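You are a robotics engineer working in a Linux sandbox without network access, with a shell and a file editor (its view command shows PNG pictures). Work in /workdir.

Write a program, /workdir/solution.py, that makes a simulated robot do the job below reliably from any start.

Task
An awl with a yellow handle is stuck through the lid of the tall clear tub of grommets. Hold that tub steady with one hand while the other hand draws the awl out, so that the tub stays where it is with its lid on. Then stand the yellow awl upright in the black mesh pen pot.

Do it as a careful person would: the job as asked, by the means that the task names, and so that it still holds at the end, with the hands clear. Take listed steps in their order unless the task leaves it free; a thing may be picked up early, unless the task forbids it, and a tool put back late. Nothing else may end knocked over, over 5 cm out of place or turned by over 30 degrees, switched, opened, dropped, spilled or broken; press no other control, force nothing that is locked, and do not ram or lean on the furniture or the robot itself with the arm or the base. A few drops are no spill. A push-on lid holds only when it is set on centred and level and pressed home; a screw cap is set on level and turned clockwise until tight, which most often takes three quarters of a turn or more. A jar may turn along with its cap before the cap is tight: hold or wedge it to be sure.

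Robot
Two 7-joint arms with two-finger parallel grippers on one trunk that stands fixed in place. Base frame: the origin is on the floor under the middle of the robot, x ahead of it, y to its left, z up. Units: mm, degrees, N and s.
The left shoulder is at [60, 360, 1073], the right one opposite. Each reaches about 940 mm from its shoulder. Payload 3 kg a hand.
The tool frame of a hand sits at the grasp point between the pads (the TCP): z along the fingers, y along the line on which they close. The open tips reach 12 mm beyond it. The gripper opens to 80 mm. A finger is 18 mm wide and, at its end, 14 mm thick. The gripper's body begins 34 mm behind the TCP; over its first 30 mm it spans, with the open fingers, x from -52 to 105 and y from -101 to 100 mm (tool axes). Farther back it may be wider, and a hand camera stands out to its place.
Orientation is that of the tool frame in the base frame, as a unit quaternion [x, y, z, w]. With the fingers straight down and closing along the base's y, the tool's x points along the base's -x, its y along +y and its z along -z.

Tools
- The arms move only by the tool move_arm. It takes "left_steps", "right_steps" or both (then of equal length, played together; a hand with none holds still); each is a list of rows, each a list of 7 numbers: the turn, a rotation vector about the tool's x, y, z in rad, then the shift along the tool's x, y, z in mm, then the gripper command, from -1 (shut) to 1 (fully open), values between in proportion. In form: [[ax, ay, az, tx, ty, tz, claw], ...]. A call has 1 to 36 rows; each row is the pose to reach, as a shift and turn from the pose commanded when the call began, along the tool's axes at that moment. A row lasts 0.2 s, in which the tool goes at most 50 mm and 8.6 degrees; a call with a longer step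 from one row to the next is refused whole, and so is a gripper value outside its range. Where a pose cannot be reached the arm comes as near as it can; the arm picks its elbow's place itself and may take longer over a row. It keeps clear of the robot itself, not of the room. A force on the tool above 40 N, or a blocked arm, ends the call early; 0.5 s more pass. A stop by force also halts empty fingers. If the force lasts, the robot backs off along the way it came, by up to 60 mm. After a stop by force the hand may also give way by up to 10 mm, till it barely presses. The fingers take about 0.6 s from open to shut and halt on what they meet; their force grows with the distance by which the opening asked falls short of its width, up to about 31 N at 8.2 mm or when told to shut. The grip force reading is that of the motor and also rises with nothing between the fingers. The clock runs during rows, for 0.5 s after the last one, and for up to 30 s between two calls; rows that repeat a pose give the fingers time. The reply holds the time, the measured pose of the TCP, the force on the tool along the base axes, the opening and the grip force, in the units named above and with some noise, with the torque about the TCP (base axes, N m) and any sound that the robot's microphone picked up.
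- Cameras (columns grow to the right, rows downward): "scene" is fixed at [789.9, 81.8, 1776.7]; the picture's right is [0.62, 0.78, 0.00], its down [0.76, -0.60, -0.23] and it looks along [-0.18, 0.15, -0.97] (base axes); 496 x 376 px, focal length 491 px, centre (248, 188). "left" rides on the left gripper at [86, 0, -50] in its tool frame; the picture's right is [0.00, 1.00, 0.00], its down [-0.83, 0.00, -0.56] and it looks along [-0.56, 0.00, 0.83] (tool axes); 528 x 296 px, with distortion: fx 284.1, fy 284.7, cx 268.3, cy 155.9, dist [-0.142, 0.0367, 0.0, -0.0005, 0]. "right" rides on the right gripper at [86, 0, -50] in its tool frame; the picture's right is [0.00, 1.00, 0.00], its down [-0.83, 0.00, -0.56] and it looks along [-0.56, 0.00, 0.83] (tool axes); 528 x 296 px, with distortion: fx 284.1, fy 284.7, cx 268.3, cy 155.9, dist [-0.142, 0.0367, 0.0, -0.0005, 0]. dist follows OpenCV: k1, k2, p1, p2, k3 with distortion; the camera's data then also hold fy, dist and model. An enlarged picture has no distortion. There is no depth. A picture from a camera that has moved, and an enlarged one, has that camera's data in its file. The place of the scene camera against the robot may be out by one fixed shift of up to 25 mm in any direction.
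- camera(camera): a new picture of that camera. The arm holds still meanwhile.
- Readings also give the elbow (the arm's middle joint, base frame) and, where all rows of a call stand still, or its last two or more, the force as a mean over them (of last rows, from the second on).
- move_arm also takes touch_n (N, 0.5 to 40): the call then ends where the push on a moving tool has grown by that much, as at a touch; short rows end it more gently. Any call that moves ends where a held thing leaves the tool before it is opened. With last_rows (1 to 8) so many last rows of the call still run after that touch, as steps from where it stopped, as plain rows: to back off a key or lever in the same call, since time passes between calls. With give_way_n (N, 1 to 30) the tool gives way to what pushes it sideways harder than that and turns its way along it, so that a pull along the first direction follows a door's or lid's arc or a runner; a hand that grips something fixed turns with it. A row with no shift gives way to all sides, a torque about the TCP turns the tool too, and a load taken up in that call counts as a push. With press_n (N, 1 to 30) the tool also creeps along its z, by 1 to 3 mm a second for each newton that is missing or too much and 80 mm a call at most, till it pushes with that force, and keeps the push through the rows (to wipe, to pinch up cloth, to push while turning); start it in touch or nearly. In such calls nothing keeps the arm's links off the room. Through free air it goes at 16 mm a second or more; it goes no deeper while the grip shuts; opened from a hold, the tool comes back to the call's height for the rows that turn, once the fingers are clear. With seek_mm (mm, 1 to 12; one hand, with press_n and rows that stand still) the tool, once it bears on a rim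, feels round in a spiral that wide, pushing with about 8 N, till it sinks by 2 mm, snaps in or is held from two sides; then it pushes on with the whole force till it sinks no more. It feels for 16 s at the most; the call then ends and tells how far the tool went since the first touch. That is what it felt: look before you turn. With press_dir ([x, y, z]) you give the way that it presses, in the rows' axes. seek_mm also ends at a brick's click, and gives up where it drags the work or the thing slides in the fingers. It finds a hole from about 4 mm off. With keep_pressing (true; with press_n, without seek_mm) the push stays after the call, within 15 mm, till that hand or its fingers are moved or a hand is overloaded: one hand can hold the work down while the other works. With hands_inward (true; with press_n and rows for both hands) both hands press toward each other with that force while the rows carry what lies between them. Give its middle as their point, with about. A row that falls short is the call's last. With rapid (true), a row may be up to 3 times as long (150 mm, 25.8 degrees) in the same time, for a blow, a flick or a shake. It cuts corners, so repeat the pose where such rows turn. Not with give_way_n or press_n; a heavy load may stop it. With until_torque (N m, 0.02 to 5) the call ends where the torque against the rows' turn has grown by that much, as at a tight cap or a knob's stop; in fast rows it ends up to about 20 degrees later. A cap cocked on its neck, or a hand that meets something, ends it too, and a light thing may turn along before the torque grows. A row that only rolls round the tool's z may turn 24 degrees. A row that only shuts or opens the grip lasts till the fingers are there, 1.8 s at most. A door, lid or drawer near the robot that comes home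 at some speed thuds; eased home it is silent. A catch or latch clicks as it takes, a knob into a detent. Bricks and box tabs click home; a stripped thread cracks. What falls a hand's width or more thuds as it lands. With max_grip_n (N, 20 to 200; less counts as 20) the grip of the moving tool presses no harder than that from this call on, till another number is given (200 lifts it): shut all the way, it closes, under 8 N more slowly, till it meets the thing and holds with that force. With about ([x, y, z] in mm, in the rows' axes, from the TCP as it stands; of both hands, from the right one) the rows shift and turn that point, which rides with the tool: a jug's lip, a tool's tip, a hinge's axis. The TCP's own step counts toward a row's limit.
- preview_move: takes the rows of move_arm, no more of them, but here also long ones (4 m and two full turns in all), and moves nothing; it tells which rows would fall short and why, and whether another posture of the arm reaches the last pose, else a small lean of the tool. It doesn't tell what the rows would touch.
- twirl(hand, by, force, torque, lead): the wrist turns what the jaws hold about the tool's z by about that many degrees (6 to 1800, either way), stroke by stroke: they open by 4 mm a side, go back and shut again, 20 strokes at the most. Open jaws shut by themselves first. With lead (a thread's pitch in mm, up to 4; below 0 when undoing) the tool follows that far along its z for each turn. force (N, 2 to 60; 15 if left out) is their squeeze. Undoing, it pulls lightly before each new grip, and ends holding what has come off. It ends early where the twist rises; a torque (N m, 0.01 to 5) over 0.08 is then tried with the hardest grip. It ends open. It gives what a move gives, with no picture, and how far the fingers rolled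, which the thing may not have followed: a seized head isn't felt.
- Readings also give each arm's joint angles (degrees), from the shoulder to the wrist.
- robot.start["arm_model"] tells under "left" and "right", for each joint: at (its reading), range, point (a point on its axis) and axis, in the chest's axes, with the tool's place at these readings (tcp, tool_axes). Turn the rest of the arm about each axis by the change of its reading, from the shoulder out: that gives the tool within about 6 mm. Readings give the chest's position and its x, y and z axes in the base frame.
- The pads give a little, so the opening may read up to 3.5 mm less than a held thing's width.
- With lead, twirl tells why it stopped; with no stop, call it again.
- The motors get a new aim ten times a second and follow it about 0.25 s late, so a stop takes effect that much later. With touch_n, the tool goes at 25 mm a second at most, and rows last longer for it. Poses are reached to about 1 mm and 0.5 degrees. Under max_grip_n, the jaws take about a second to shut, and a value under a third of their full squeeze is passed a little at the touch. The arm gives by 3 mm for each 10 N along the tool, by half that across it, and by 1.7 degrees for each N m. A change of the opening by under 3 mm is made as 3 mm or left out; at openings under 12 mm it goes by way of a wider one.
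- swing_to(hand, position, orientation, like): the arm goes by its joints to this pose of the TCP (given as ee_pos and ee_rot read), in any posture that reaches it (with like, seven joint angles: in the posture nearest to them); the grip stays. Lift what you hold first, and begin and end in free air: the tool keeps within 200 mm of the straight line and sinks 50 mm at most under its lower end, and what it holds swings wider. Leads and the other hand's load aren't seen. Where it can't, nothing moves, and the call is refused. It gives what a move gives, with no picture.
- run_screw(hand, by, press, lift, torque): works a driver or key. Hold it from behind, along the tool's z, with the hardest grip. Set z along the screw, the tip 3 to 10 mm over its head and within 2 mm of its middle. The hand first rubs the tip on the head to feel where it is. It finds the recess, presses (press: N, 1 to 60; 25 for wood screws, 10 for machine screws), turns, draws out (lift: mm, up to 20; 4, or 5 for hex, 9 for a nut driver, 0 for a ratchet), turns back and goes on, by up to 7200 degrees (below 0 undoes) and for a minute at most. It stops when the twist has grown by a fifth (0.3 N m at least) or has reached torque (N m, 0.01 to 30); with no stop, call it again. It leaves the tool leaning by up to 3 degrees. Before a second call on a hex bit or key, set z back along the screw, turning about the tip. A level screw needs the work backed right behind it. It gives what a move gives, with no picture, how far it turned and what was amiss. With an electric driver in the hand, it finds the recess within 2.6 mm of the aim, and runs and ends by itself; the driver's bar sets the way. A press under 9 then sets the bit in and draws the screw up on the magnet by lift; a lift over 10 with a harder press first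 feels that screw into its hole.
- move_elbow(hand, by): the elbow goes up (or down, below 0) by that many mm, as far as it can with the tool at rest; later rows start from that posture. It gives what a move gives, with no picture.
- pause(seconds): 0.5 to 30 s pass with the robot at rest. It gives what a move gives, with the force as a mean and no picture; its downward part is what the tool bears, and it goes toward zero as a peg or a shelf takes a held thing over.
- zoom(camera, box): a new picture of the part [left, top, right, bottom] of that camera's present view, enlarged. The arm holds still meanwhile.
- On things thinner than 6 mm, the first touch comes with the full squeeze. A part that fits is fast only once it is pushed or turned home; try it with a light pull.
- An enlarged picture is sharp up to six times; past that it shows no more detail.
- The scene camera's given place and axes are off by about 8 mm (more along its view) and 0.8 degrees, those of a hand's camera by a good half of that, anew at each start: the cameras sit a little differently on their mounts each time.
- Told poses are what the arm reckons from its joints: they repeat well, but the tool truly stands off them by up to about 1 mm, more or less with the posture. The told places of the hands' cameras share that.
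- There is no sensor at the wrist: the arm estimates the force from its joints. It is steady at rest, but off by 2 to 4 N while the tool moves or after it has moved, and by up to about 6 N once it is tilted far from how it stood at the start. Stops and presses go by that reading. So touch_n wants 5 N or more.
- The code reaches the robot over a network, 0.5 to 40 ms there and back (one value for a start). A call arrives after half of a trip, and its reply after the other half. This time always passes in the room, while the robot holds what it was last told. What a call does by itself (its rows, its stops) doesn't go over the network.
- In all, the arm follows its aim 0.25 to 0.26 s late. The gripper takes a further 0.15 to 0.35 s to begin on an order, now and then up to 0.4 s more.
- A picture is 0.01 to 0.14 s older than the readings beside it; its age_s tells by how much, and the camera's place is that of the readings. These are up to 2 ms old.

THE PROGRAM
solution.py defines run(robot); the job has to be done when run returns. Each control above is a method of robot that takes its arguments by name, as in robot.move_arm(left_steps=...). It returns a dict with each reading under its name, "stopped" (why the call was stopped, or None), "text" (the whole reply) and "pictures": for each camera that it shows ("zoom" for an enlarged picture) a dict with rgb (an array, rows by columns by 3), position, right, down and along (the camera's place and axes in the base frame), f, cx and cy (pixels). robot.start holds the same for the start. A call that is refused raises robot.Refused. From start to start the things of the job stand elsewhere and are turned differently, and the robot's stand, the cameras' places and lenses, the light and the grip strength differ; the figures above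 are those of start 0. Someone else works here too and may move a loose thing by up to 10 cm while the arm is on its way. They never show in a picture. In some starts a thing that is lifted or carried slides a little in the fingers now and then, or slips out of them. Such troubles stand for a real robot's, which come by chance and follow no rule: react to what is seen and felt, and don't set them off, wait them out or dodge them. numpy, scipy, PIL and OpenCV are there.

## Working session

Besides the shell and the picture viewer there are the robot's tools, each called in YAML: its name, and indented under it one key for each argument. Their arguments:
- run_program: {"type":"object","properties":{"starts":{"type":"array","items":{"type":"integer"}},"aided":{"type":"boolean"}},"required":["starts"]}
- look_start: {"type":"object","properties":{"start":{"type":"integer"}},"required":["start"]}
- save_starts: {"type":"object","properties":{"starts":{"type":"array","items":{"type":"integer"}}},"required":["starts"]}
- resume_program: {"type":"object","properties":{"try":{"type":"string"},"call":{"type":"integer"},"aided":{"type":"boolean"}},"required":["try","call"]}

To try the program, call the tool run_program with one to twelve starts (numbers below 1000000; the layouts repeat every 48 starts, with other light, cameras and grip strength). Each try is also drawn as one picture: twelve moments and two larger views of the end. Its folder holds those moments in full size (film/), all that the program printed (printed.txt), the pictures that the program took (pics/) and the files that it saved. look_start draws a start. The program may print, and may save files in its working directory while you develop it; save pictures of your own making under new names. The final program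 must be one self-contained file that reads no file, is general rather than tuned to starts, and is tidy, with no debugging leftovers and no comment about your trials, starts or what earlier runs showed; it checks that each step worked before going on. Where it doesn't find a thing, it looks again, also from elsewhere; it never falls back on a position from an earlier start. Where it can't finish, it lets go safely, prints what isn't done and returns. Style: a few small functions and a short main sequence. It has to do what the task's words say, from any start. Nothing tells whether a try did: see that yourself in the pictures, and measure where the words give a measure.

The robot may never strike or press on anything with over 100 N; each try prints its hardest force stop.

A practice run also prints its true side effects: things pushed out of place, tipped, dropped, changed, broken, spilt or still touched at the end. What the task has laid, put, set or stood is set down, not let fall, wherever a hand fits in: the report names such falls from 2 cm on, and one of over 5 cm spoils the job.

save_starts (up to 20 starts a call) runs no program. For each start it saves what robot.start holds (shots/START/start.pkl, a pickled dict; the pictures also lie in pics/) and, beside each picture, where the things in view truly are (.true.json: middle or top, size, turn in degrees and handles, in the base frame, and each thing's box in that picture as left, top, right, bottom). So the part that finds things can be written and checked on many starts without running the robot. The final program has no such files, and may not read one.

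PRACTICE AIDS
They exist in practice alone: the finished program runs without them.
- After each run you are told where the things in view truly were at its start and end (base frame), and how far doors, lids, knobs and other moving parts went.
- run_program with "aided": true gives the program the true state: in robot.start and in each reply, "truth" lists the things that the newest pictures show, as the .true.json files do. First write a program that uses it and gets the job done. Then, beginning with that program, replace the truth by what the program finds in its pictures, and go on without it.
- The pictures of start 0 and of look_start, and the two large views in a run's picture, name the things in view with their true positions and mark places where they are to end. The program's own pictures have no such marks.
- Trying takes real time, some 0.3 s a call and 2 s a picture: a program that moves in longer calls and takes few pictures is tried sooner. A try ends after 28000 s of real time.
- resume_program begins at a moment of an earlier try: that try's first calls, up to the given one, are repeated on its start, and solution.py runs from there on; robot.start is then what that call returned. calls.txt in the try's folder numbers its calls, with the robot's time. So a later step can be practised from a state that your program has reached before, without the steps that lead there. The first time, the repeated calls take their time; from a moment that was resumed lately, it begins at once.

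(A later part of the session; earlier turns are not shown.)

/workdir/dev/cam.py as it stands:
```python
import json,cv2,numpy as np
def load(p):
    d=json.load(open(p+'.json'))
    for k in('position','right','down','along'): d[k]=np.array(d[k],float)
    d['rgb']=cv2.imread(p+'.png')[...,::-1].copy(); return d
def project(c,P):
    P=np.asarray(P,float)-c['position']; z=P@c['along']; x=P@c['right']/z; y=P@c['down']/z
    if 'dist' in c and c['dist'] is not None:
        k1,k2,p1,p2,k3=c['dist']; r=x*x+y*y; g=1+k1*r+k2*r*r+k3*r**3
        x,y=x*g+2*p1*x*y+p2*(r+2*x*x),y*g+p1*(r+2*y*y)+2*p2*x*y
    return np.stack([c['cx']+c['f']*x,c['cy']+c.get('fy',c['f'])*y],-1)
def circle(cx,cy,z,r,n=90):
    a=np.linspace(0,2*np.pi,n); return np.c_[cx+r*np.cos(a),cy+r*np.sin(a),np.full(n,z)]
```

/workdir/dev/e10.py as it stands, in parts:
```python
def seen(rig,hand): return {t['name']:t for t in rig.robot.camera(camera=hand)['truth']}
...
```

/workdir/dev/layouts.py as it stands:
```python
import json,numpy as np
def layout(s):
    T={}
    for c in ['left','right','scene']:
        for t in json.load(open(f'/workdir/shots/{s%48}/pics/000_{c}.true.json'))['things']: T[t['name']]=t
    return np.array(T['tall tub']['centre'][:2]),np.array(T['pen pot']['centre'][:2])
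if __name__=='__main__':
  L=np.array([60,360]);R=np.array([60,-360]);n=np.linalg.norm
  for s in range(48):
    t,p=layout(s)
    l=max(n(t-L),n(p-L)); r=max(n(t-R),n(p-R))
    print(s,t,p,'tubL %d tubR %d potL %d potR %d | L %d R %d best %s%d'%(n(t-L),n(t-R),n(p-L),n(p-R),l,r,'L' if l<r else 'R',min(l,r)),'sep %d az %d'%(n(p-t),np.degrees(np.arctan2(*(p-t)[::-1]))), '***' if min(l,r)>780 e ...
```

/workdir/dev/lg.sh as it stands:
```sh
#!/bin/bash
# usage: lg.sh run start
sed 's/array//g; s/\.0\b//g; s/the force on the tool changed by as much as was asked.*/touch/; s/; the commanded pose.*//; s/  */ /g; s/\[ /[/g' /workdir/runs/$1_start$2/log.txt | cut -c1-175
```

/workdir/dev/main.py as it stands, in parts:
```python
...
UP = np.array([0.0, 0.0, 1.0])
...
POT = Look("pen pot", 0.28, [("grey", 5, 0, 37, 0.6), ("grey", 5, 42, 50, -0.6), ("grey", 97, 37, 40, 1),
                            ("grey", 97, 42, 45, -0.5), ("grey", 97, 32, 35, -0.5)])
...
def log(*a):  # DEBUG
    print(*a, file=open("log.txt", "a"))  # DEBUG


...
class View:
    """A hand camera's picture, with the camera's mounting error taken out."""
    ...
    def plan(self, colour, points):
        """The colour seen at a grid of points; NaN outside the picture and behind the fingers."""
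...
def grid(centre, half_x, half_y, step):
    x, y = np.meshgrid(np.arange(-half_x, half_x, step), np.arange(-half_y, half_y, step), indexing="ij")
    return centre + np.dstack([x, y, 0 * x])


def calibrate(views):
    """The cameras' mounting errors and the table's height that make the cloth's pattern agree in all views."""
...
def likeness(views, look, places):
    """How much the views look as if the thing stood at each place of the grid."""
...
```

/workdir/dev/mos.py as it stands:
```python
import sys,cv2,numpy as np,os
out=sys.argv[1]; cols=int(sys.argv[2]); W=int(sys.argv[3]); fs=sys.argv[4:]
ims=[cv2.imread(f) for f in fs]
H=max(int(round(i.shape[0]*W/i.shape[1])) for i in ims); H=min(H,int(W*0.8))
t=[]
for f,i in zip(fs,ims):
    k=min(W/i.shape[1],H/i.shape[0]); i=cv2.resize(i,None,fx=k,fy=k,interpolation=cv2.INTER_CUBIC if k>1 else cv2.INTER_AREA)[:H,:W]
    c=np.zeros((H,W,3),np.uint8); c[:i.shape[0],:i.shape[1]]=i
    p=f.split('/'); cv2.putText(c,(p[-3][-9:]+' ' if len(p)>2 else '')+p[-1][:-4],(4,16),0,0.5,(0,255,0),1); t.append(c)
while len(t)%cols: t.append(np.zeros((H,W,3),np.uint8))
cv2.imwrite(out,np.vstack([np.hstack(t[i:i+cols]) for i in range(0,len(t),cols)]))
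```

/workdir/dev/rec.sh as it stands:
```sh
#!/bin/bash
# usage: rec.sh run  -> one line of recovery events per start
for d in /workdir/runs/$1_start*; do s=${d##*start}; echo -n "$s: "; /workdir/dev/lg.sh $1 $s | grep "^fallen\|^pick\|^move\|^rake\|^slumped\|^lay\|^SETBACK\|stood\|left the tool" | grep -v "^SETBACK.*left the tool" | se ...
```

```bash
cd /workdir; dev/rec.sh 040 330; dev/lg.sh 040 78 | grep "^find" | head -8; ls runs/040_start78/pics/*.png | sed -n 4,11p | xargs python3 dev/mos.py /tmp/m.png 3 528; for s in 52 73 75 76; do echo == $s; dev/lg.sh 040 $s | grep -B3 "^SETBACK.*\(through\|farther\)" | sed 's/\(\.[0-9]\)[0-9]*/\1/g' | cut -c1-170; done
```

```text
52: LOST !the awl is not in the fingers No @573,71/50 !the awl lies where no hand gets  @573,72/48 !the awl lies where no hand gets  @572,71/48 !the awl lies where no hand gets  @573,72/48 !the awl lies where no hand gets  @573,72/48 !the awl lies where no hand gets  @572,71/48 !the awl lies where no hand gets  @573,72/50 !the awl l

54: !the awl is not in the fingers No @612,-209/196 !the awl lies where no hand gets  @614,-208/196 !the awl lies where no hand gets  @612,-209/196 !the awl lies where no hand gets  @614,-208/196 !the awl lies where no hand gets  @612,-209/196 !the awl lies where no hand gets  @614,-208/196 !the awl lies where no hand gets  @612,-20

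61: !the awl is not in the fingers No @784,60/122 move-l(-88,15) lay [750. 393. 774.] [225. 15. 0.] 49 @716,357/44 pick-l(-136,-45) @736,377/42 pick-l(-138,-45) stood11 

72: !the awl is not in the fingers No @545,64/280 pick-r(100,-15) stood13 

73: !the awl is not in the fingers No @619,25/158 pick-r(-22,-30) stood38 slumped-l(236,-12) LOST slumped-l(240,-12) LOST slumped-l(248,-12) stood11 

74: !the awl is not in the fingers No @604,40/62 move-l(62,-55) lay [654. 192. 779.] [405. -55. 0.] 29 @672,210/44 pick-l(-136,-45) stood37 slumped-l(384,-12) stood10 

75: !the awl is not in the fingers No @685,-110/88 move-l(88,-55) LOST lay [665. 342. 777.] [405. -55. 0.] 69 @685,-107/86 move-l(86,-55) lay [665. 342. 777.] [405. -55. 0.] 62 lay [665. 342. 777.] [405. -55. 0.] 69 @709,196/64 move-l(-116,-55) lay [597. 274. 777.] [225. -55. 0.] 31 @640,316/40 pick-l(-140,-45) @788,219/222 move-l(2

76: !the awl is not in the fingers No @602,42/62 move-l(-128,-55) LOST @607,27/60 pick-l(-120,-45) stood11 

77: !the awl is not in the fingers No @575,5/52 pick-l(-128,-45) stood13 

78: !the pen pot is not to be seen wh 

find tub 620 [647. -55. 760.3] 1.08
find pen pot 620 [1043. 277. 760.3] 0.26
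find tub 620 [647. -53. 760.3] 1.11
find pen pot 620 [589. 415. 760.3] 0.26
find tub 620 [647. -53. 760.3] 1.1
find pen pot 620 [589. 413. 760.3] 0.27
find tub 620 [647. -55. 760.3] 1.09
find pen pot 620 [589. 413. 760.3] 0.25
== 52
take [7.8 0.5 -1.4] 0 [-0.5 0. 113.6]
trace pinched t 109.4 gap 10.4 F [-1.1, -0.2, 2.1] (([-0.4, 0.1, 58.5]), [603, 33, 820], 1) [([602, 34, 812], -96), ([603, 34, 863], -97)]
slide left [0.3 0. -94.3] [0, -0.5, 0.6] 0 stopped in row 5 (left hand): the held thing left the tool
SETBACK 110.6 the left hand did not get through stopped in row 5 (left hand): the held thing left the tool
== 73
take [0.1 -0.3 0.7] -50 [-64.2 -0. 63.8]
trace pinched t 255.6 gap 9.8 F [1.9, -1.8, 1.5] (([-21.1, 0.8, 29.5]), [574, 91, 808], 38) [([561, -96, 812], -93), ([561, -96, 863], -93)]
slide left [-0.7 -0.4 -56.9] [0.3, -2.3, -1.1] 0 stopped in row 9 (left hand): the held thing left the tool
SETBACK 258 the left hand did not get through stopped in row 9 (left hand): the held thing left the tool
--
take [-1.1 -0.3 0.3] -50 [-63.5 0. 63.5]
trace pinched t 291.6 gap 10.8 F [-0.8, -0.8, 0] (([-22.6, 0. , 28.7]), [573, 91, 808], 39) [([561, -96, 812], -93), ([561, -96, 863], -93)]
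slide left [0.9 0.3 -56.1] [-0.8, -0.1, 0.2] 0 stopped in row 9 (left hand): the held thing left the tool
SETBACK 293.9 the left hand did not get through stopped in row 9 (left hand): the held thing left the tool
== 75
take [0.1 -0.2 0.7] -145 [-15.1 0. -3. ]
trace pinched t 188.2 gap 1.4 F [-1.5, -0.3, -1.2] (([14.3, 0.5, 41.1]), [685, -107, 765], 90) [([611, -148, 812], -95), ([611, -148, 863], -96)]
slide left [-0.2 0.1 -90. ] [0.7, 0.1, -1.6] 0 stopped in row 5 (left hand): the held thing left the tool
SETBACK 189.5 the left hand did not get through stopped in row 5 (left hand): the held thing left the tool
--
trace pinched t 303 gap 1.3 F [-0.9, -0.1, -1] (([14.5, 0.2, 42.2]), [685, -105, 765], 90) [([611, -148, 812], -95), ([611, -148, 863], -96)]
trace lifted t 306.7 gap 1.3 F [-1, 0.9, -2] (([12.9, 0.4, 43. ]), [685, -105, 888], 93) [([611, -148, 812], -95), ([611, -148, 863], -96)]
lay [665. 342. 777.] [405. -55. 0.] 62
SETBACK 312.2 row 1 steps farther than a row can; nothing moved stopped in row 18 (left hand): the held thing left the tool
== 76
take [0.3 0.2 1.3] 35 [51. -0. 92.5]
trace pinched t 194.5 gap 11 F [-0.9, -2.3, 1.2] (([19.2, -0.1, 46.6]), [608, 36, 766], 90) [([654, 26, 812], -95), ([654, 26, 863], -97)]
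slide left [-0.7 -0.2 -15.3] [-0.6, -1.3, -1.1] 0 stopped in row 15 (left hand): the held thing left the tool
SETBACK 199 the left hand did not get through stopped in row 15 (left hand): the held thing left the tool
```

View /tmp/m.png

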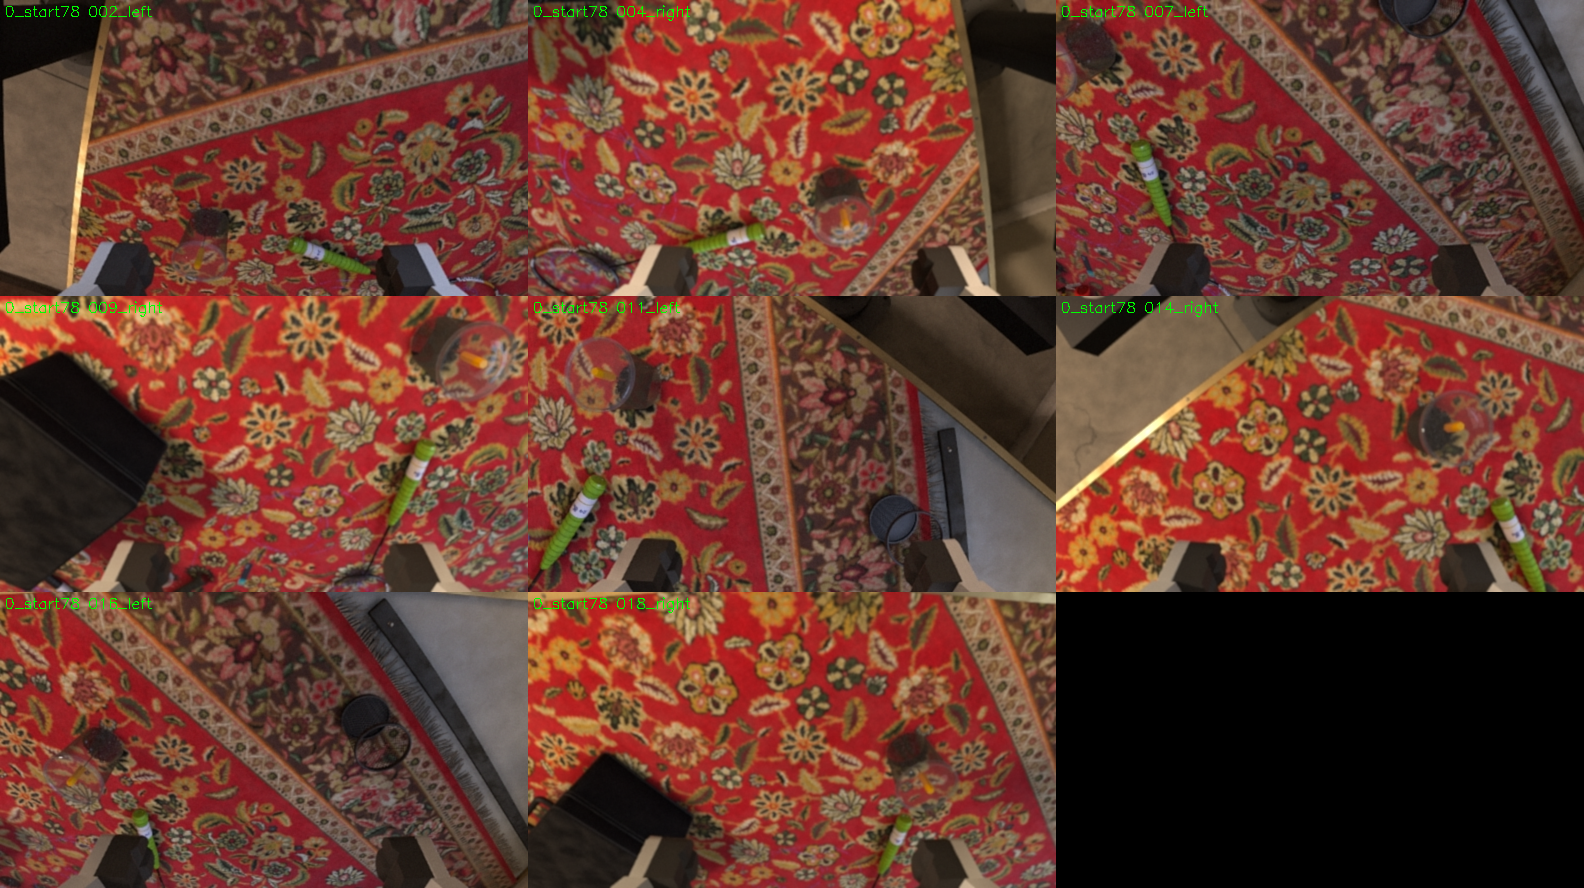

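```bash
cd /workdir; for s in 73 74; do echo == $s; dev/lg.sh 040 $s | awk '/^pick/{p=1} p{print} /^trace stood/{if(p)exit}' | grep -v "^carry" | sed 's/\(\.[0-9]\)[0-9]*/\1/g; s/\[(\[.*//' | cut -c1-150; done; cat dev/data2.py; cat dev/t14.py
```

```text
== 73
pick right [665. 7. 776.] [-22. -30. 0.] 16 0 [-0. -2. 0.]
slide right [-0.2 0. 9.2] [-0.6, 0.7, -0.3] 28.1 stopped in row 17 (right hand): touch
take [-0.2 0. -0.6] 60 [86.1 0. 60.6]
trace pinched t 184.4 gap 10.8 F [-0.3, 0.4, 0] (([38.6, 0.4, 34.3]), [618, 26, 765], 90) 
trace lifted t 188.9 gap 10.8 F [0.4, -0.3, -2.7] (([38.6, 0.3, 34.1]), [618, 24, 892], 90) 
stand [60. 49. 0.] 26
find pen pot 130 [572. 90. 760.5] 0.3
trace lookout t 201.9 gap 9.6 F [0.8, 0.2, -1.2] (([40.7, -1.4, 34.4]), [501, -36, 961], 48) 
find pen pot 12 [572. 90. 760.5] 0.4
trace entry t 208.7 gap 9.4 F [-1.1, -1, -0.1] (([40.7, -1.8, 34.2]), [585, 109, 942], 16) 
slide right [0.2 0.7 8.6] [0.6, 0.2, 1.7] 9.4 stopped in row 14 (right hand): touch
down [0.2 0.7 0.6]
trace down t 217.7 gap 9.4 F [0.6, 0.2, 1.7] (([41.5, -1.3, 34.1]), [583, 107, 817], 16) 
trace stood t 224.9 gap 20.4 F [-0.2, 0.7, -1.3] (([154.6, -3.2, 106.8]), [574, 90, 808], 38) 
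== 74
pick left [636. 175. 776.] [-136. -45. 0.] 61 0 [0. 0. 0.]
slide left [0.7 -0.2 9. ] [1.1, -2.4, -1.8] 27.7 stopped in row 17 (left hand): touch
take [0.8 -0.2 -1. ] 45 [67.5 -0. 80.3]
trace pinched t 276.2 gap 11.3 F [1.5, -2, -1.6] (([28. , -0.4, 42.2]), [672, 210, 765], 90) 
trace lifted t 279.9 gap 9.3 F [2.5, -1.5, -2.4] (([18. , 0.1, 50.2]), [670, 209, 877], 83) 
stand [0. 34. 0.] 23
find pen pot 130 [658. 406. 760.6] 0.3
trace lookout t 290.3 gap 9.6 F [0.9, -0.7, -1.9] (([20.2, -0.7, 50.5]), [553, 402, 953], 28) 
find pen pot 12 [657.5 405.5 760.6] 0.3
trace entry t 296.6 gap 9.6 F [3, -0.5, -3.4] (([21. , -1.1, 51.7]), [691, 402, 940], 5) 
slide left [0.1 0.9 11.8] [2.4, -0.6, -0.1] 9.6 stopped in row 11 (left hand): touch
down [0.1 0.9 3.8]
trace down t 305.4 gap 9.6 F [2.4, -0.6, -0.1] (([20.5, -1.1, 50.9]), [690, 405, 820], 6) 
trace stood t 312.7 gap 19.6 F [2.6, -1, -3.1] (([116.4, -5.3, 146.7]), [663, 401, 808], 37) 
import sys,glob,pickle,os; sys.path.insert(0,'/workdir/dev')
from cam import load
import main; from main import *
from layouts import layout
def pics(d): return sorted(glob.glob(d+'/pics/*.png'))[3:]
def hand_of(f): return f.split('_')[-1][:-4]
def surveyed(d):
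    fs=pics(d); c='/tmp/cal_'+d.replace('/','_')+'.pkl'
    if not os.path.exists(c): pickle.dump(calibrate([View(load(f[:-4]),hand_of(f),np.zeros(6)) for f in fs[:6]]),open(c,'wb'))
    m,z=pickle.load(open(c,'rb'))
    return [View(load(f[:-4]),hand_of(f),m[hand_of(f)]) for f in fs],z
import sys,re; sys.path.insert(0,'/workdir/dev')
from data2 import *
main.log=lambda *a: None
def surveys(d):
    """groups of six survey views, with logged fallen estimates"""
    v,z=surveyed(d); out=[]; i=6
    while i<len(v)-5:
        g=v[i:i+6]
        if [w.hand for w in g]==['left','right']*3 and all(w.position[2]>1150 for w in g) and abs(g[0].position[1]-358)<25: out.append(g); i+=6
        else: i+=1
    return v[:6],out,z
if __name__=='__main__':
  rows=[]
  for d in sys.argv[1:]:
    first,gs,z=surveys(d)
    for g in gs:
        try: awl=find_fallen(g,first,np.array([600.,0,z]))
        except Setback: continue
        u=(awl[1]-awl[0])/111; c=awl[0]+20*u; w=np.cross(UP,u)
        a,b=np.meshgrid(np.arange(-100,100,.8),np.arange(-20,20,.8)); P=c+a[...,None]*u+b[...,None]*w-2*UP
        ims=[]
        for view in g:
            for k in range(3): view.colours[k]=view.picture['rgb'][...,k]
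            im=np.dstack([view.plan(k,P) for k in range(3)]); ims.append(np.uint8(np.nan_to_num(im)))
        rows.append(np.hstack(ims))
  cv2.imwrite('/tmp/a.png',np.vstack(rows)[...,::-1])
```

```bash
cd /workdir; ls runs/040_start73; ls runs | sed 's/_start.*//' | uniq -c | tr '\n' ' ' | sed 's/  */ /g'; echo; cat dev/cam.py | head -20; for r in 020 024 028 030 033 035 037; do d=$(ls -d runs/${r}_* | head -1); echo $d $(ls $d/pics/*.png | sed 's/.*pics.//; s/.png//' | head -14); done; head -c 600 runs/040_start73/pics/002_left.json; python3 -c "import sklearn" 
```

```text
calls.txt
film
film.png
log.txt
pics
printed.txt
solution.py
 1 002 1 005 1 006 1 007 1 008 1 009 1 010 1 011 12 012 12 013 3 014 3 015 3 016 12 017 4 018 2 019 6 020 6 021 4 022 5 023 8 024 4 025 12 026 4 027 1 028 2 029 5 030 5 031 6 032 2 033 4 034 12 035 5 036 12 037 12 038 6 039 10 040 
import json,cv2,numpy as np
def load(p):
    d=json.load(open(p+'.json'))
    for k in('position','right','down','along'): d[k]=np.array(d[k],float)
    d['rgb']=cv2.imread(p+'.png')[...,::-1].copy(); return d
def project(c,P):
    P=np.asarray(P,float)-c['position']; z=P@c['along']; x=P@c['right']/z; y=P@c['down']/z
    if 'dist' in c and c['dist'] is not None:
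        k1,k2,p1,p2,k3=c['dist']; r=x*x+y*y; g=1+k1*r+k2*r*r+k3*r**3
        x,y=x*g+2*p1*x*y+p2*(r+2*x*x),y*g+p1*(r+2*y*y)+2*p2*x*y
    return np.stack([c['cx']+c['f']*x,c['cy']+c.get('fy',c['f'])*y],-1)
def circle(cx,cy,z,r,n=90):
    a=np.linspace(0,2*np.pi,n); return np.c_[cx+r*np.cos(a),cy+r*np.sin(a),np.full(n,z)]
runs/020_start0 000_left 000_right 000_scene 011_left 016_left 018_left 021_left 024_left
runs/024_start11 000_left 000_right 000_scene 012_right 015_right 020_right 022_right
runs/028_start32 000_left 000_right 000_scene 002_left 004_right 007_left 009_right 011_left 014_right 022_left 025_left 028_left 029_left 036_left
runs/030_start11 000_left 000_right 000_scene 012_right 014_right 018_right 020_right 024_right
runs/033_start12 000_left 000_right 000_scene 002_left 004_right 007_left 009_right 012_left 014_right 027_right 029_right 035_right 043_left 045_right
runs/035_start10 000_left 000_right 000_scene 002_left 004_right 007_left 009_right 011_left 014_right 023_right 026_right 029_right 030_right 036_right
runs/037_start0 000_left 000_right 000_scene 002_left 005_right 007_left 010_right 012_left 014_right 023_left 026_left 029_left 030_left 036_left
{"position": [587.7, 354.9, 1189.0], "right": [0.9067, 0.4219, -0.0029], "down": [0.3696, -0.791, 0.4877], "along": [0.2034, -0.4432, -0.873], "f": 284.1, "cx": 268.3, "cy": 155.9, "fy": 284.7, "dist": [-0.142, 0.0367, 0.0, -0.0005, 0], "model": "radial", "age_s": 0.044}Traceback (most recent call last):
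  File "<string>", line 1, in <module>
    import sklearn
ModuleNotFoundError: No module named 'sklearn'
```

```bash
cd /workdir; cat > dev/data3.py <<'EOF'
import sys,glob,pickle,os; sys.path.insert(0,'/workdir/dev')
from cam import load
import main; from main import *
from layouts import layout
main.log=lambda *a: None
def hand_of(f): return f.split('_')[-1][:-4]
def dirs():
    out={}
    for d in sorted(glob.glob('/workdir/runs/0*_start*')):
        fs=sorted(glob.glob(d+'/pics/*.png'))[3:]
        if int(d.split('/')[-1][:3])>=26 and len(fs)>=6 and [hand_of(f) for f in fs[:6]]==['left','right']*3 and os.path.basename(fs[0])=='002_left.png':
            n=8 if len(fs)>=8 and [hand_of(f) for f in fs[6:8]]==['left','right'] and int(os.path.basename(fs[7])[:3])<21 else 6
            out[int(d.split('start')[-1])]=(d,fs,n)
    return out
def surveyed(d,fs,n,V=View):
    c='/tmp/cal3_'+d.replace('/','_')+'.pkl'
    if not os.path.exists(c): pickle.dump(calibrate([View(load(f[:-4]),hand_of(f),np.zeros(6)) for f in fs[:n]]),open(c,'wb'))
    m,z=pickle.load(open(c,'rb'))
    return (lambda i: V(load(fs[i][:-4]),hand_of(fs[i]),m[hand_of(fs[i])])),z
if __name__=='__main__':
    R=[]
    for s,(d,fs,n) in sorted(dirs().items()):
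        get,z=surveyed(d,fs,n); v=[get(i) for i in range(n)]; tub,pot=layout(s%48)
        P=grid(np.array([600.,0,z]),675,675,2); S=likeness(v,POT,P)*(np.linalg.norm(P[...,:2]-[600,0],axis=2)<620)*(np.linalg.norm(P[...,:2]-tub,axis=2)>70)
        near=np.linalg.norm(P[...,:2]-pot,axis=2)<20; f=(S*~near); R.append((round((S*near).max()-f.max(),2),s,n,round((S*near).max(),2),round(f.max(),2),pot.tolist(),P.reshape(-1,3)[f.argmax(),:2].tolist()))
    print(len(R)); [print(*r) for r in sorted(R)[:14]]
EOF
cd /tmp; time python3 /workdir/dev/data3.py
```

```text
53
0.0 46 6 0.19 0.18 [728.0, 411.0] [427.0, 439.0]
-0.0 78 8 0.25 0.26 [588.0, 412.0] [1043.0, 277.0]
0.06 44 6 0.3 0.23 [594.0, 484.0] [771.0, 145.0]
0.09 26 6 0.29 0.2 [659.0, 405.0] [675.0, 3.0]
0.09 32 6 0.31 0.21 [651.0, 384.0] [983.0, 277.0]
0.09 42 6 0.33 0.25 [584.0, 340.0] [983.0, 329.0]
0.1 31 6 0.41 0.31 [556.0, 235.0] [985.0, 331.0]
0.1 43 6 0.29 0.19 [384.0, 325.0] [979.0, 325.0]
0.14 76 8 0.34 0.2 [508.0, 255.0] [813.0, 87.0]
0.15 30 6 0.37 0.22 [588.0, 412.0] [1037.0, 277.0]
0.16 28 6 0.37 0.22 [508.0, 255.0] [671.0, 129.0]
0.17 33 6 0.33 0.16 [775.0, 359.0] [481.0, 451.0]
0.18 41 6 0.39 0.2 [588.0, 240.0] [1039.0, 273.0]
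0.18 74 8 0.37 0.19 [659.0, 405.0] [887.0, 11.0]
real	3m48.706s
user	3m44.633s
sys	0m13.427s
```

```bash
cd /workdir; cat > dev/t25.py <<'EOF'
import sys; sys.path.insert(0,'/workdir/dev')
from data3 import *
class V(View):
    def __init__(s,*a):
        super().__init__(*a); rgb=s.picture['rgb'].astype(np.float32); r,g,b=cv2.split(np.log(rgb+10))
        s.colours.update(r=r-np.percentile(r,80),g=g-np.percentile(g,80),b=b-np.percentile(b,80))
        s.colours['tex']=np.minimum(abs(g-cv2.GaussianBlur(g,(0,0),3)),0.3)
        w=r-b; s.colours['rough']=np.minimum(abs(w-cv2.GaussianBlur(w,(0,0),4)),0.3)
        s.colours['ridge']=np.minimum(cv2.morphologyEx(r,cv2.MORPH_BLACKHAT,np.ones((7,7))),0.5)
        s.colours['dark']=np.clip((np.percentile(r,80)-r-0.3)/0.5,0,1)
RINGS=[(5,0,28),(5,28,37),(5,42,50),(97,37,40),(97,42,45),(97,32,35)]
CH=['grey','r','g','b','tex','rough','ridge','dark']
NAMES=[(c,)+r for c in CH for r in RINGS]
def feats(views,places):
    step=places[1,0,0]-places[0,0,0]; total=0; count=0
    for view in views:
        F=[]; seen=True; K=[]
        for h,inner,outer in RINGS:
            span=step*np.arange(-(outer//step)-1,outer//step+2); radius=np.hypot(span[:,None],span)
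            ring=np.clip((outer-radius)/step+0.5,0,1)*(np.clip((radius-inner)/step+0.5,0,1) if inner else 1); ring/=ring.sum()
            share=cv2.filter2D(np.float32(np.isfinite(view.plan('r',places+h*UP))),-1,ring); seen=seen&(share>0.75); K.append((ring,np.maximum(share,0.1)))
        for c in CH:
            pl={h:np.nan_to_num(view.plan(c,places+h*UP)) for h in (5,97)}
            for (h,_,_),(ring,share) in zip(RINGS,K): F.append(cv2.filter2D(pl[h],-1,ring)/share)
        total=total+seen[...,None]*np.dstack(F); count=count+seen
    return total/np.maximum(count,1)[...,None],count
if __name__=='__main__':
  for k,(s,(d,fs,n)) in enumerate(sorted(dirs().items())):
    if k%2!=int(sys.argv[1]) or os.path.exists(f'/tmp/f_{s}.npz'): continue
    get,z=surveyed(d,fs,n,V); v=[get(i) for i in range(n)]; tub,pot=layout(s%48)
    P=grid(np.array([600.,0,z]),600,676,2); F,C=feats(v,P)
    ok=(np.linalg.norm(P[...,:2]-[600,0],axis=2)<620)&(np.linalg.norm(P[...,:2]-tub,axis=2)>70)&(C>0); dist=np.linalg.norm(P[...,:2]-pot,axis=2)
    sub=(np.add.outer(np.arange(P.shape[0]),np.arange(P.shape[1]))%2==0); neg=ok&(dist>25)&sub; pos=dist<6
    np.savez(f'/tmp/f_{s}.npz',pos=F[pos],cp=C[pos],neg=F[neg].astype(np.float16),cn=C[neg].astype(np.int8),where=P[neg][:,:2].astype(np.int16))
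EOF
cd /tmp; (OMP_NUM_THREADS=1 python3 /workdir/dev/t25.py 0 > /tmp/o1.txt 2>&1 &) ; time OMP_NUM_THREADS=1 python3 /workdir/dev/t25.py 1; sleep 20; cat /tmp/o1.txt; ls /tmp/f_*.npz | wc -l; du -ch /tmp/f_*.npz | tail -1; free -g | head -2
```

```text
53
412M	total
               total        used        free      shared  buff/cache   available
Mem:               3           0           3           0           0           3
real	6m33.997s
user	6m5.917s
sys	0m17.260s
```

```bash
cd /workdir; cat > dev/t26.py <<'EOF'
import sys,glob; sys.path.insert(0,'/workdir/dev')
import numpy as np
from scipy.optimize import minimize
from t25 import NAMES,CH,RINGS
D={int(f[7:-4]):dict(np.load(f)) for f in sorted(glob.glob('/tmp/f_*.npz'))}
ix={n:i for i,n in enumerate(NAMES)}
def basis(items):
    """each item: list of (name,weight)"""
    B=np.zeros((len(NAMES),len(items)),np.float32)
    for j,it in enumerate(items):
        for n,w in it: B[ix[n],j]+=w
    return B
def floor(c,w=1): return [((c,5,0,28),.57*w),((c,5,28,37),.43*w)]
def dfloor(c,w=1): return floor(c,w)+[((c,5,42,50),-w)]
def drim(c,w=1): return [((c,97,37,40),w),((c,97,42,45),-.5*w),((c,97,32,35),-.5*w)]
def fit(items,keys=None,lam=1e-3,bias=True):
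    B=basis(items); X={s:(d['pos']@B,d['cp']/(d['cp']+.5),d['neg'].astype(np.float32)@B,d['cn']/(d['cn']+.5)) for s,d in D.items()}
    keys=keys or list(D); pos=np.array([X[s][0].mean(0) for s in keys]); rng=np.random.default_rng(0)
    N=np.vstack([X[s][2][rng.integers(len(X[s][2]),size=300)] for s in keys]); sd=N.std(0); w=(pos.mean(0)-N.mean(0))/sd**2; b=-N.mean(0)@w; w,b=w/(pos.mean(0)@w+b),b/(pos.mean(0)@w+b)
    Nc=np.ones(len(N))*.8
    for it in range(5):
        P=[];Pc=[]
        for s in keys:
            p,cp,n,cn=X[s]; i=((p@w+b)*cp).argmax(); P.append(p[i]); Pc.append(cp[i]); h=np.argsort(-(n@w+b)*cn)[:60]; N=np.vstack([N,n[h]]); Nc=np.r_[Nc,cn[h]]
        P=np.array(P); Pc=np.array(Pc)
        def loss(x):
            w,b=x[:-1]/sd,x[-1]*bias; ep=np.maximum(1-(P@w+b)*Pc,0); en=np.maximum((N@w+b)*Nc-0.3,0); m=N[:300*len(keys)].mean(0); e0=(m@w+b)*bias
            g=-2*(ep*Pc)@np.c_[P/sd,np.full(len(P),bias)]/len(P)+2*(en*Nc)@np.c_[N/sd,np.full(len(N),bias)]/len(P)/20+2*e0*np.r_[m/sd,1]; g[:-1]+=2*lam*x[:-1]*10
            return (ep**2).mean()+(en**2).sum()/len(P)/20+10*lam*(x[:-1]**2).sum()+e0**2,g
        x=minimize(loss,np.r_[w*sd,b],jac=True,method='L-BFGS-B').x; w,b=x[:-1]/sd,x[-1]*bias
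    return w,b,X
def report(tag,w,b,X):
    r=np.array([(((p@w+b)*cp).max(),((n@w+b)*cn).max(),s) for s,(p,cp,n,cn) in X.items()])
    o=np.argsort(r[:,0]/r[:,1])[:4]
    print(tag,'w',w.round(2),round(b,2),'| minpos %.2f med %.2f maxneg %.2f med %.2f'%(r[:,0].min(),np.median(r[:,0]),r[:,1].max(),np.median(r[:,1])),[(int(r[i,2]),round(r[i,0]/r[i,1],2)) for i in o],flush=True)
if __name__=='__main__':
    T={'grey':[dfloor('grey'),drim('grey')],
     'rgb':[dfloor(c) for c in 'rgb']+[drim(c) for c in 'rgb'],
     'grey+r':[dfloor('grey'),drim('grey'),dfloor('r'),drim('r')],
     'grey+dark':[dfloor('grey'),drim('grey'),dfloor('dark'),drim('dark')],
     'grey+ridge':[dfloor('grey'),drim('grey'),drim('ridge')],
     'all diff':[dfloor(c) for c in CH]+[drim(c) for c in CH],
     'all':[dfloor(c) for c in CH]+[drim(c) for c in CH]+[floor(c) for c in CH]}
    for k,v in T.items(): report(k,*fit(v,bias=k=='all'))
EOF
cd /tmp; time python3 /workdir/dev/t26.py
```

```text
grey w [0.68 3.99] 0.0 | minpos 0.00 med 1.10 maxneg 0.47 med 0.36 [(46, np.float64(0.0)), (43, np.float64(1.5)), (26, np.float64(1.75)), (78, np.float64(1.97))]
rgb w [-0.55 -0.77  1.18 -3.57 -1.27  2.26] 0.0 | minpos 0.00 med 1.14 maxneg 0.41 med 0.34 [(46, np.float64(0.0)), (43, np.float64(1.3)), (78, np.float64(2.19)), (76, np.float64(2.49))]
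grey+r w [ 0.42  1.94 -0.19 -1.91] 0.0 | minpos 0.00 med 1.12 maxneg 0.55 med 0.35 [(46, np.float64(0.0)), (43, np.float64(1.15)), (44, np.float64(2.1)), (78, np.float64(2.27))]
grey+dark w [0.49 1.61 0.09 2.26] 0.0 | minpos 0.00 med 1.22 maxneg 0.48 med 0.35 [(46, np.float64(0.0)), (43, np.float64(1.54)), (44, np.float64(1.98)), (78, np.float64(2.1))]
grey+ridge w [0.6  1.25 4.4 ] 0.0 | minpos 0.00 med 1.09 maxneg 0.52 med 0.38 [(46, np.float64(0.0)), (43, np.float64(1.36)), (44, np.float64(1.71)), (78, np.float64(2.19))]
all diff w [ 0.4  -0.02 -0.34  0.34 -2.    0.53 -0.38  0.24 -0.37 -0.81 -1.27  2.32
  2.81  2.28  2.28  1.61] 0.0 | minpos 0.00 med 1.30 maxneg 0.37 med 0.32 [(46, np.float64(0.0)), (30, np.float64(2.63)), (78, np.float64(2.65)), (43, np.float64(2.72))]
all w [ 0.42 -0.13 -0.32  0.35 -2.3   0.74 -0.07  0.04 -0.32 -0.67 -1.26  2.25
  2.56  2.3   2.36  1.69 -0.02  0.07  0.    0.03  0.8  -0.72 -0.65  0.17] 0.02 | minpos 0.00 med 1.32 maxneg 0.36 med 0.32 [(46, np.float64(0.0)), (30, np.float64(2.74)), (78, np.float64(2.84)), (43, np.float64(2.88))]
real	0m19.168s
user	0m34.538s
sys	0m1.230s
```

```bash
cd /workdir; cat > dev/t27.py <<'EOF'
from t26 import *
import itertools
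del D[46]
def rep(tag,w,b,X):
    r=np.array([(((p@w+b)*cp).max(),((n@w+b)*cn).max(),s) for s,(p,cp,n,cn) in X.items()]); o=np.argsort(r[:,0]/r[:,1])[:4]
    return r[:,0].min()/r[:,1].max(),'%s w %s minpos %.2f maxneg %.2f %s'%(tag,w.round(2),r[:,0].min(),r[:,1].max(),[(int(r[i,2]),float(round(r[i,0]/r[i,1],2))) for i in o])
I={'f_'+c:dfloor(c) for c in CH}|{'r_'+c:drim(c) for c in CH}|{'f_cool':dfloor('b')+dfloor('r',-1),'r_cool':drim('b')+drim('r',-1),'r_rg':drim('g')+drim('r',-1)}
cur=['r_grey','f_grey']
for k in range(4):
    res=sorted([rep(cur+[n],*fit([I[c] for c in cur+[n]],bias=False))+(n,) for n in I if n not in cur],reverse=True)
    for r in res[:3]: print('%.2f'%r[0],r[1],flush=True)
    cur.append(res[0][2])
EOF
cd /tmp; time PYTHONPATH=/workdir/dev python3 /workdir/dev/t27.py
```

```text
Traceback (most recent call last):
  File "/workdir/dev/t27.py", line 1, in <module>
    from t26 import *
  File "/workdir/dev/t26.py", line 4, in <module>
    from t25 import NAMES,CH,RINGS
  File "/workdir/dev/t25.py", line 2, in <module>
    from data3 import *
  File "/workdir/dev/data3.py", line 2, in <module>
    from cam import load
  File "/workdir/dev/cam.py", line 1, in <module>
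    import json,cv2,numpy as np
ModuleNotFoundError: No module named 'cv2'

real	0m0.671s
user	0m0.781s
sys	0m0.071s
```

```bash
cd /tmp; time python3 /workdir/dev/t27.py
```

```text
1.30 ['r_grey', 'f_grey', 'f_g'] w [ 3.89  0.71 -0.31] minpos 0.55 maxneg 0.43 [(43, 1.44), (26, 1.89), (78, 1.99), (44, 2.21)]
1.29 ['r_grey', 'f_grey', 'f_tex'] w [ 3.46  0.62 -2.79] minpos 0.61 maxneg 0.47 [(43, 1.89), (42, 2.01), (78, 2.31), (26, 2.41)]
1.22 ['r_grey', 'f_grey', 'r_tex'] w [3.53 0.65 4.94] minpos 0.60 maxneg 0.49 [(78, 1.63), (26, 1.84), (43, 1.87), (0, 2.21)]
1.50 ['r_grey', 'f_grey', 'f_g', 'r_tex'] w [ 3.43  0.68 -0.3   5.01] minpos 0.66 maxneg 0.44 [(78, 1.76), (43, 1.96), (26, 1.97), (44, 2.3)]
1.47 ['r_grey', 'f_grey', 'f_g', 'f_tex'] w [ 3.67  0.61 -0.21 -2.31] minpos 0.63 maxneg 0.43 [(43, 2.03), (42, 2.33), (78, 2.37), (26, 2.38)]
1.39 ['r_grey', 'f_grey', 'f_g', 'r_rough'] w [ 3.63  0.72 -0.31  1.56] minpos 0.59 maxneg 0.42 [(43, 1.41), (26, 1.9), (78, 2.04), (44, 2.09)]
1.71 ['r_grey', 'f_grey', 'f_g', 'r_tex', 'f_tex'] w [ 3.19  0.57 -0.2   4.92 -2.42] minpos 0.72 maxneg 0.42 [(78, 2.1), (44, 2.42), (27, 2.44), (43, 2.45)]
1.69 ['r_grey', 'f_grey', 'f_g', 'r_tex', 'r_dark'] w [ 1.62  0.6  -0.27  4.85  1.82] minpos 0.72 maxneg 0.42 [(43, 2.06), (78, 2.26), (44, 2.29), (76, 2.42)]
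1.64 ['r_grey', 'f_grey', 'f_g', 'r_tex', 'r_ridge'] w [ 1.69  0.65 -0.27  5.47  2.92] minpos 0.74 maxneg 0.45 [(44, 2.04), (43, 2.12), (76, 2.36), (78, 2.45)]
1.90 ['r_grey', 'f_grey', 'f_g', 'r_tex', 'f_tex', 'r_dark'] w [ 1.55  0.53 -0.16  3.98 -2.23  1.8 ] minpos 0.77 maxneg 0.41 [(43, 2.35), (44, 2.58), (78, 2.64), (0, 2.81)]
1.86 ['r_grey', 'f_grey', 'f_g', 'r_tex', 'f_tex', 'r_ridge'] w [ 1.67  0.55 -0.2   4.1  -2.13  2.95] minpos 0.78 maxneg 0.42 [(44, 2.31), (43, 2.49), (30, 2.79), (0, 2.8)]
1.84 ['r_grey', 'f_grey', 'f_g', 'r_tex', 'f_tex', 'r_rg'] w [ 3.89  0.56 -0.18  4.2  -2.56 -1.13] minpos 0.73 maxneg 0.39 [(78, 2.23), (43, 2.4), (44, 2.65), (76, 2.73)]
real	1m30.510s
user	2m44.873s
sys	0m2.252s
```

```bash
cd /workdir; cat > dev/t28.py <<'EOF'
from t26 import *
import itertools
del D[46]
I={'f_'+c:dfloor(c) for c in CH}|{'r_'+c:drim(c) for c in CH}|{'a_'+c:floor(c) for c in CH}
B=basis(list(I.values())); K=list(I)
X={s:(dict(zip(K,(d['pos']@B).T)),d['cp']/(d['cp']+.5),dict(zip(K,(d['neg'].astype(np.float32)@B).T)),d['cn']/(d['cn']+.5)) for s,d in D.items()}
def rep(tag):
    f=lambda v: eval(tag,dict(np=np,P=lambda x:np.maximum(x,0),mn=np.minimum),v)
    r=np.array([((f(p)*cp).max(),(f(n)*cn).max(),s) for s,(p,cp,n,cn) in X.items()]); o=np.argsort(r[:,0]/r[:,1])[:4]
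    print('%.2f'%(r[:,0].min()/r[:,1].max()),tag,'minpos %.2f med %.2f maxneg %.2f %s'%(r[:,0].min(),np.median(r[:,0]),r[:,1].max(),[(int(r[i,2]),float(round(r[i,0]/r[i,1],2))) for i in o]),flush=True)
for t in sys.argv[1:]: rep(t)
EOF
cd /tmp; python3 /workdir/dev/t28.py "r_grey+.6*f_grey" "r_grey+.17*f_grey" "(P(r_grey)*P(f_grey))**.5" "(P(r_grey+r_dark)*P(f_grey))**.5" "(P(-r_r)*P(f_grey))**.5" "(P(r_dark)*P(f_grey))**.5" "(P(r_ridge)*P(f_grey))**.5" "(P(r_grey+r_dark)*P(f_b-f_r))**.5" "(P(-r_r)*P(f_b-f_r))**.5" "mn(3*r_grey,f_grey)" "mn(2*(r_grey+r_dark),f_grey)" "P(r_grey+r_dark)*a_grey" "P(r_grey+r_dark)*a_grey**2" "(P(r_grey+r_dark)*P(f_grey)*a_grey)**.5" "(P(r_grey+r_dark)*P(f_grey)*P(1-a_tex/.15))**.5" "(P(r_grey+r_dark)*P(a_grey-.5)*P(1-a_tex/.15))**.5" "r_grey+r_dark+.3*f_grey" "(P(r_grey+r_dark+2*r_tex)*P(f_grey))**.5"
```

```text
0.84 r_grey+.6*f_grey minpos 0.26 med 0.48 maxneg 0.31 [(78, 1.02), (31, 1.3), (44, 1.32), (42, 1.35)]
1.04 r_grey+.17*f_grey minpos 0.12 med 0.28 maxneg 0.12 [(43, 1.5), (26, 1.75), (78, 1.97), (42, 2.0)]
1.04 (P(r_grey)*P(f_grey))**.5 minpos 0.15 med 0.30 maxneg 0.14 [(44, 1.43), (43, 1.51), (31, 1.8), (42, 1.82)]
1.15 (P(r_grey+r_dark)*P(f_grey))**.5 minpos 0.24 med 0.47 maxneg 0.21 [(44, 1.27), (43, 1.59), (76, 2.0), (78, 2.22)]
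0.84 (P(-r_r)*P(f_grey))**.5 minpos 0.17 med 0.33 maxneg 0.20 [(44, 1.36), (43, 1.48), (76, 1.8), (28, 1.86)]
1.16 (P(r_dark)*P(f_grey))**.5 minpos 0.19 med 0.36 maxneg 0.17 [(44, 1.3), (43, 1.59), (76, 1.86), (78, 2.03)]
1.16 (P(r_ridge)*P(f_grey))**.5 minpos 0.15 med 0.24 maxneg 0.13 [(44, 1.16), (43, 1.74), (76, 1.76), (28, 1.98)]
1.03 (P(r_grey+r_dark)*P(f_b-f_r))**.5 minpos 0.23 med 0.47 maxneg 0.22 [(43, 1.28), (44, 1.43), (26, 1.53), (30, 1.71)]
0.77 (P(-r_r)*P(f_b-f_r))**.5 minpos 0.15 med 0.32 maxneg 0.20 [(43, 0.99), (44, 1.53), (0, 1.55), (76, 1.69)]
0.94 mn(3*r_grey,f_grey) minpos 0.17 med 0.46 maxneg 0.18 [(44, 0.96), (43, 1.21), (31, 1.68), (28, 1.72)]
0.63 mn(2*(r_grey+r_dark),f_grey) minpos 0.18 med 0.47 maxneg 0.28 [(44, 0.63), (76, 1.24), (28, 1.28), (32, 1.29)]
1.55 P(r_grey+r_dark)*a_grey minpos 0.15 med 0.42 maxneg 0.10 [(43, 2.09), (37, 3.8), (3, 4.05), (78, 4.52)]
1.69 P(r_grey+r_dark)*a_grey**2 minpos 0.15 med 0.40 maxneg 0.09 [(43, 2.06), (37, 3.52), (3, 3.86), (78, 4.65)]
1.60 (P(r_grey+r_dark)*P(f_grey)*a_grey)**.5 minpos 0.24 med 0.44 maxneg 0.15 [(44, 1.79), (43, 2.25), (78, 2.42), (26, 2.68)]
1.49 (P(r_grey+r_dark)*P(f_grey)*P(1-a_tex/.15))**.5 minpos 0.13 med 0.33 maxneg 0.09 [(44, 1.77), (78, 2.71), (26, 2.97), (30, 3.03)]
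1.26 (P(r_grey+r_dark)*P(a_grey-.5)*P(1-a_tex/.15))**.5 minpos 0.16 med 0.29 maxneg 0.13 [(44, 1.52), (5, 1.72), (43, 1.77), (78, 1.96)]
1.11 r_grey+r_dark+.3*f_grey minpos 0.27 med 0.62 maxneg 0.25 [(43, 1.54), (44, 1.93), (78, 2.1), (0, 2.52)]
1.27 (P(r_grey+r_dark+2*r_tex)*P(f_grey))**.5 minpos 0.28 med 0.49 maxneg 0.22 [(44, 1.34), (76, 1.87), (43, 1.89), (78, 1.95)]
```

```bash
cd /tmp; python3 /workdir/dev/t28.py "r_grey+r_dark-.2*(1-a_grey)" "r_grey+r_dark-.4*(1-a_grey)" "r_grey+r_dark-.7*(1-a_grey)" "r_grey+r_dark-1*(1-a_grey)" "r_grey+r_dark-.4*(1-a_grey)+.1*f_grey" "r_grey+r_dark-.4*(1-a_grey)+.2*f_grey" "r_grey+r_dark-.7*(1-a_grey)+.2*f_grey"  "r_grey+r_dark-.7*(1-a_grey)+.3*f_grey" "r_dark-.3*(1-a_grey)+.1*f_grey" "r_grey-.3*(1-a_grey)+.1*f_grey" "r_grey+r_dark-.5*(1-a_grey)+.2*f_grey-.2*(1-a_dark)" "r_grey+r_dark+r_ridge-.7*(1-a_grey)+.3*f_grey" "r_grey+r_ridge-.5*(1-a_grey)+.2*f_grey" "r_dark+r_ridge-.5*(1-a_grey)+.2*f_grey"
```

```text
1.51 r_grey+r_dark-.2*(1-a_grey) minpos 0.15 med 0.46 maxneg 0.10 [(43, 2.1), (78, 4.17), (37, 4.36), (44, 4.45)]
1.81 r_grey+r_dark-.4*(1-a_grey) minpos 0.15 med 0.44 maxneg 0.08 [(33, -107.1), (47, -89.68), (43, 2.07), (37, 4.69)]
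1.83 r_grey+r_dark-.7*(1-a_grey) minpos 0.15 med 0.42 maxneg 0.08 [(45, -78.95), (47, -30.81), (8, -30.18), (32, -26.46)]
1.79 r_grey+r_dark-1*(1-a_grey) minpos 0.15 med 0.40 maxneg 0.08 [(29, -233.42), (35, -71.72), (74, -62.46), (24, -30.69)]
2.13 r_grey+r_dark-.4*(1-a_grey)+.1*f_grey minpos 0.19 med 0.48 maxneg 0.09 [(43, 2.53), (78, 4.4), (37, 4.98), (9, 5.26)]
2.02 r_grey+r_dark-.4*(1-a_grey)+.2*f_grey minpos 0.23 med 0.52 maxneg 0.11 [(43, 2.96), (78, 3.84), (9, 4.38), (44, 5.18)]
2.08 r_grey+r_dark-.7*(1-a_grey)+.2*f_grey minpos 0.23 med 0.50 maxneg 0.11 [(45, -255.96), (8, -49.93), (33, -17.17), (43, 2.93)]
1.96 r_grey+r_dark-.7*(1-a_grey)+.3*f_grey minpos 0.26 med 0.55 maxneg 0.13 [(8, -66.74), (33, -22.84), (43, 3.1), (78, 3.75)]
1.95 r_dark-.3*(1-a_grey)+.1*f_grey minpos 0.13 med 0.31 maxneg 0.07 [(8, -942.43), (43, 2.18), (5, 3.95), (25, 3.97)]
1.70 r_grey-.3*(1-a_grey)+.1*f_grey minpos 0.09 med 0.22 maxneg 0.05 [(8, -48.07), (45, -38.29), (33, -23.87), (43, 2.69)]
2.47 r_grey+r_dark-.5*(1-a_grey)+.2*f_grey-.2*(1-a_dark) minpos 0.23 med 0.51 maxneg 0.09 [(43, -202.88), (29, -89.05), (33, -29.42), (44, 5.24)]
2.06 r_grey+r_dark+r_ridge-.7*(1-a_grey)+.3*f_grey minpos 0.31 med 0.68 maxneg 0.15 [(8, -447.36), (43, 2.82), (78, 4.24), (9, 4.33)]
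2.04 r_grey+r_ridge-.5*(1-a_grey)+.2*f_grey minpos 0.17 med 0.37 maxneg 0.08 [(8, -89.43), (45, -52.9), (33, -34.34), (43, 2.77)]
2.11 r_dark+r_ridge-.5*(1-a_grey)+.2*f_grey minpos 0.22 med 0.47 maxneg 0.11 [(43, 2.4), (25, 4.2), (9, 4.39), (5, 4.43)]
```

```bash
cd /tmp; python3 /workdir/dev/t28.py "r_grey+r_dark-.3*(2-a_grey-a_dark)+.1*(f_grey+f_dark)" "r_grey+r_dark-.5*(2-a_grey-a_dark)+.1*(f_grey+f_dark)" "r_grey+r_dark-.3*(2-a_grey-a_dark)+.2*(f_grey+f_dark)" "r_grey+r_dark-.2*(2-a_grey-a_dark)+.1*(f_grey+f_dark)" "r_grey+r_dark-.3*(2-a_grey-a_dark)" "r_grey+r_dark-.3*(2-a_grey-a_dark)+.05*(f_grey+f_dark)" "r_grey+r_dark-.5*(2-a_grey-a_dark)+.15*(f_grey+f_dark)" "1.4*r_grey+.6*r_dark-.7*(1-.7*a_grey-.3*a_dark)+.2*(.7*f_grey+.3*f_dark)" "1.2*r_grey+.8*r_dark-.7*(1-.6*a_grey-.4*a_dark)+.2*(.6*f_grey+.4*f_dark)" | cut -c1-130
```

```text
2.28 r_grey+r_dark-.3*(2-a_grey-a_dark)+.1*(f_grey+f_dark) minpos 0.22 med 0.53 maxneg 0.10 [(78, 4.83), (44, 4.94), (37, 5.1), (3
2.45 r_grey+r_dark-.5*(2-a_grey-a_dark)+.1*(f_grey+f_dark) minpos 0.22 med 0.50 maxneg 0.09 [(8, -340.7), (27, -163.31), (11, -104
2.17 r_grey+r_dark-.3*(2-a_grey-a_dark)+.2*(f_grey+f_dark) minpos 0.29 med 0.61 maxneg 0.14 [(78, 3.3), (76, 3.83), (28, 4.11), (4
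2.16 r_grey+r_dark-.2*(2-a_grey-a_dark)+.1*(f_grey+f_dark) minpos 0.22 med 0.54 maxneg 0.10 [(78, 4.06), (44, 4.84), (37, 4.92), (
1.71 r_grey+r_dark-.3*(2-a_grey-a_dark) minpos 0.15 med 0.45 maxneg 0.09 [(29, -234.88), (2, -214.17), (47, -202.76), (0, -191.25)
2.03 r_grey+r_dark-.3*(2-a_grey-a_dark)+.05*(f_grey+f_dark) minpos 0.19 med 0.49 maxneg 0.09 [(29, -411.41), (37, 4.81), (3, 5.12)
2.46 r_grey+r_dark-.5*(2-a_grey-a_dark)+.15*(f_grey+f_dark) minpos 0.26 med 0.55 maxneg 0.10 [(11, -154.24), (43, -137.83), (38, -
2.29 1.4*r_grey+.6*r_dark-.7*(1-.7*a_grey-.3*a_dark)+.2*(.7*f_grey+.3*f_dark) minpos 0.21 med 0.47 maxneg 0.09 [(8, -295.5), (29, 
2.31 1.2*r_grey+.8*r_dark-.7*(1-.6*a_grey-.4*a_dark)+.2*(.6*f_grey+.4*f_dark) minpos 0.22 med 0.49 maxneg 0.09 [(43, -492.04), (29
```

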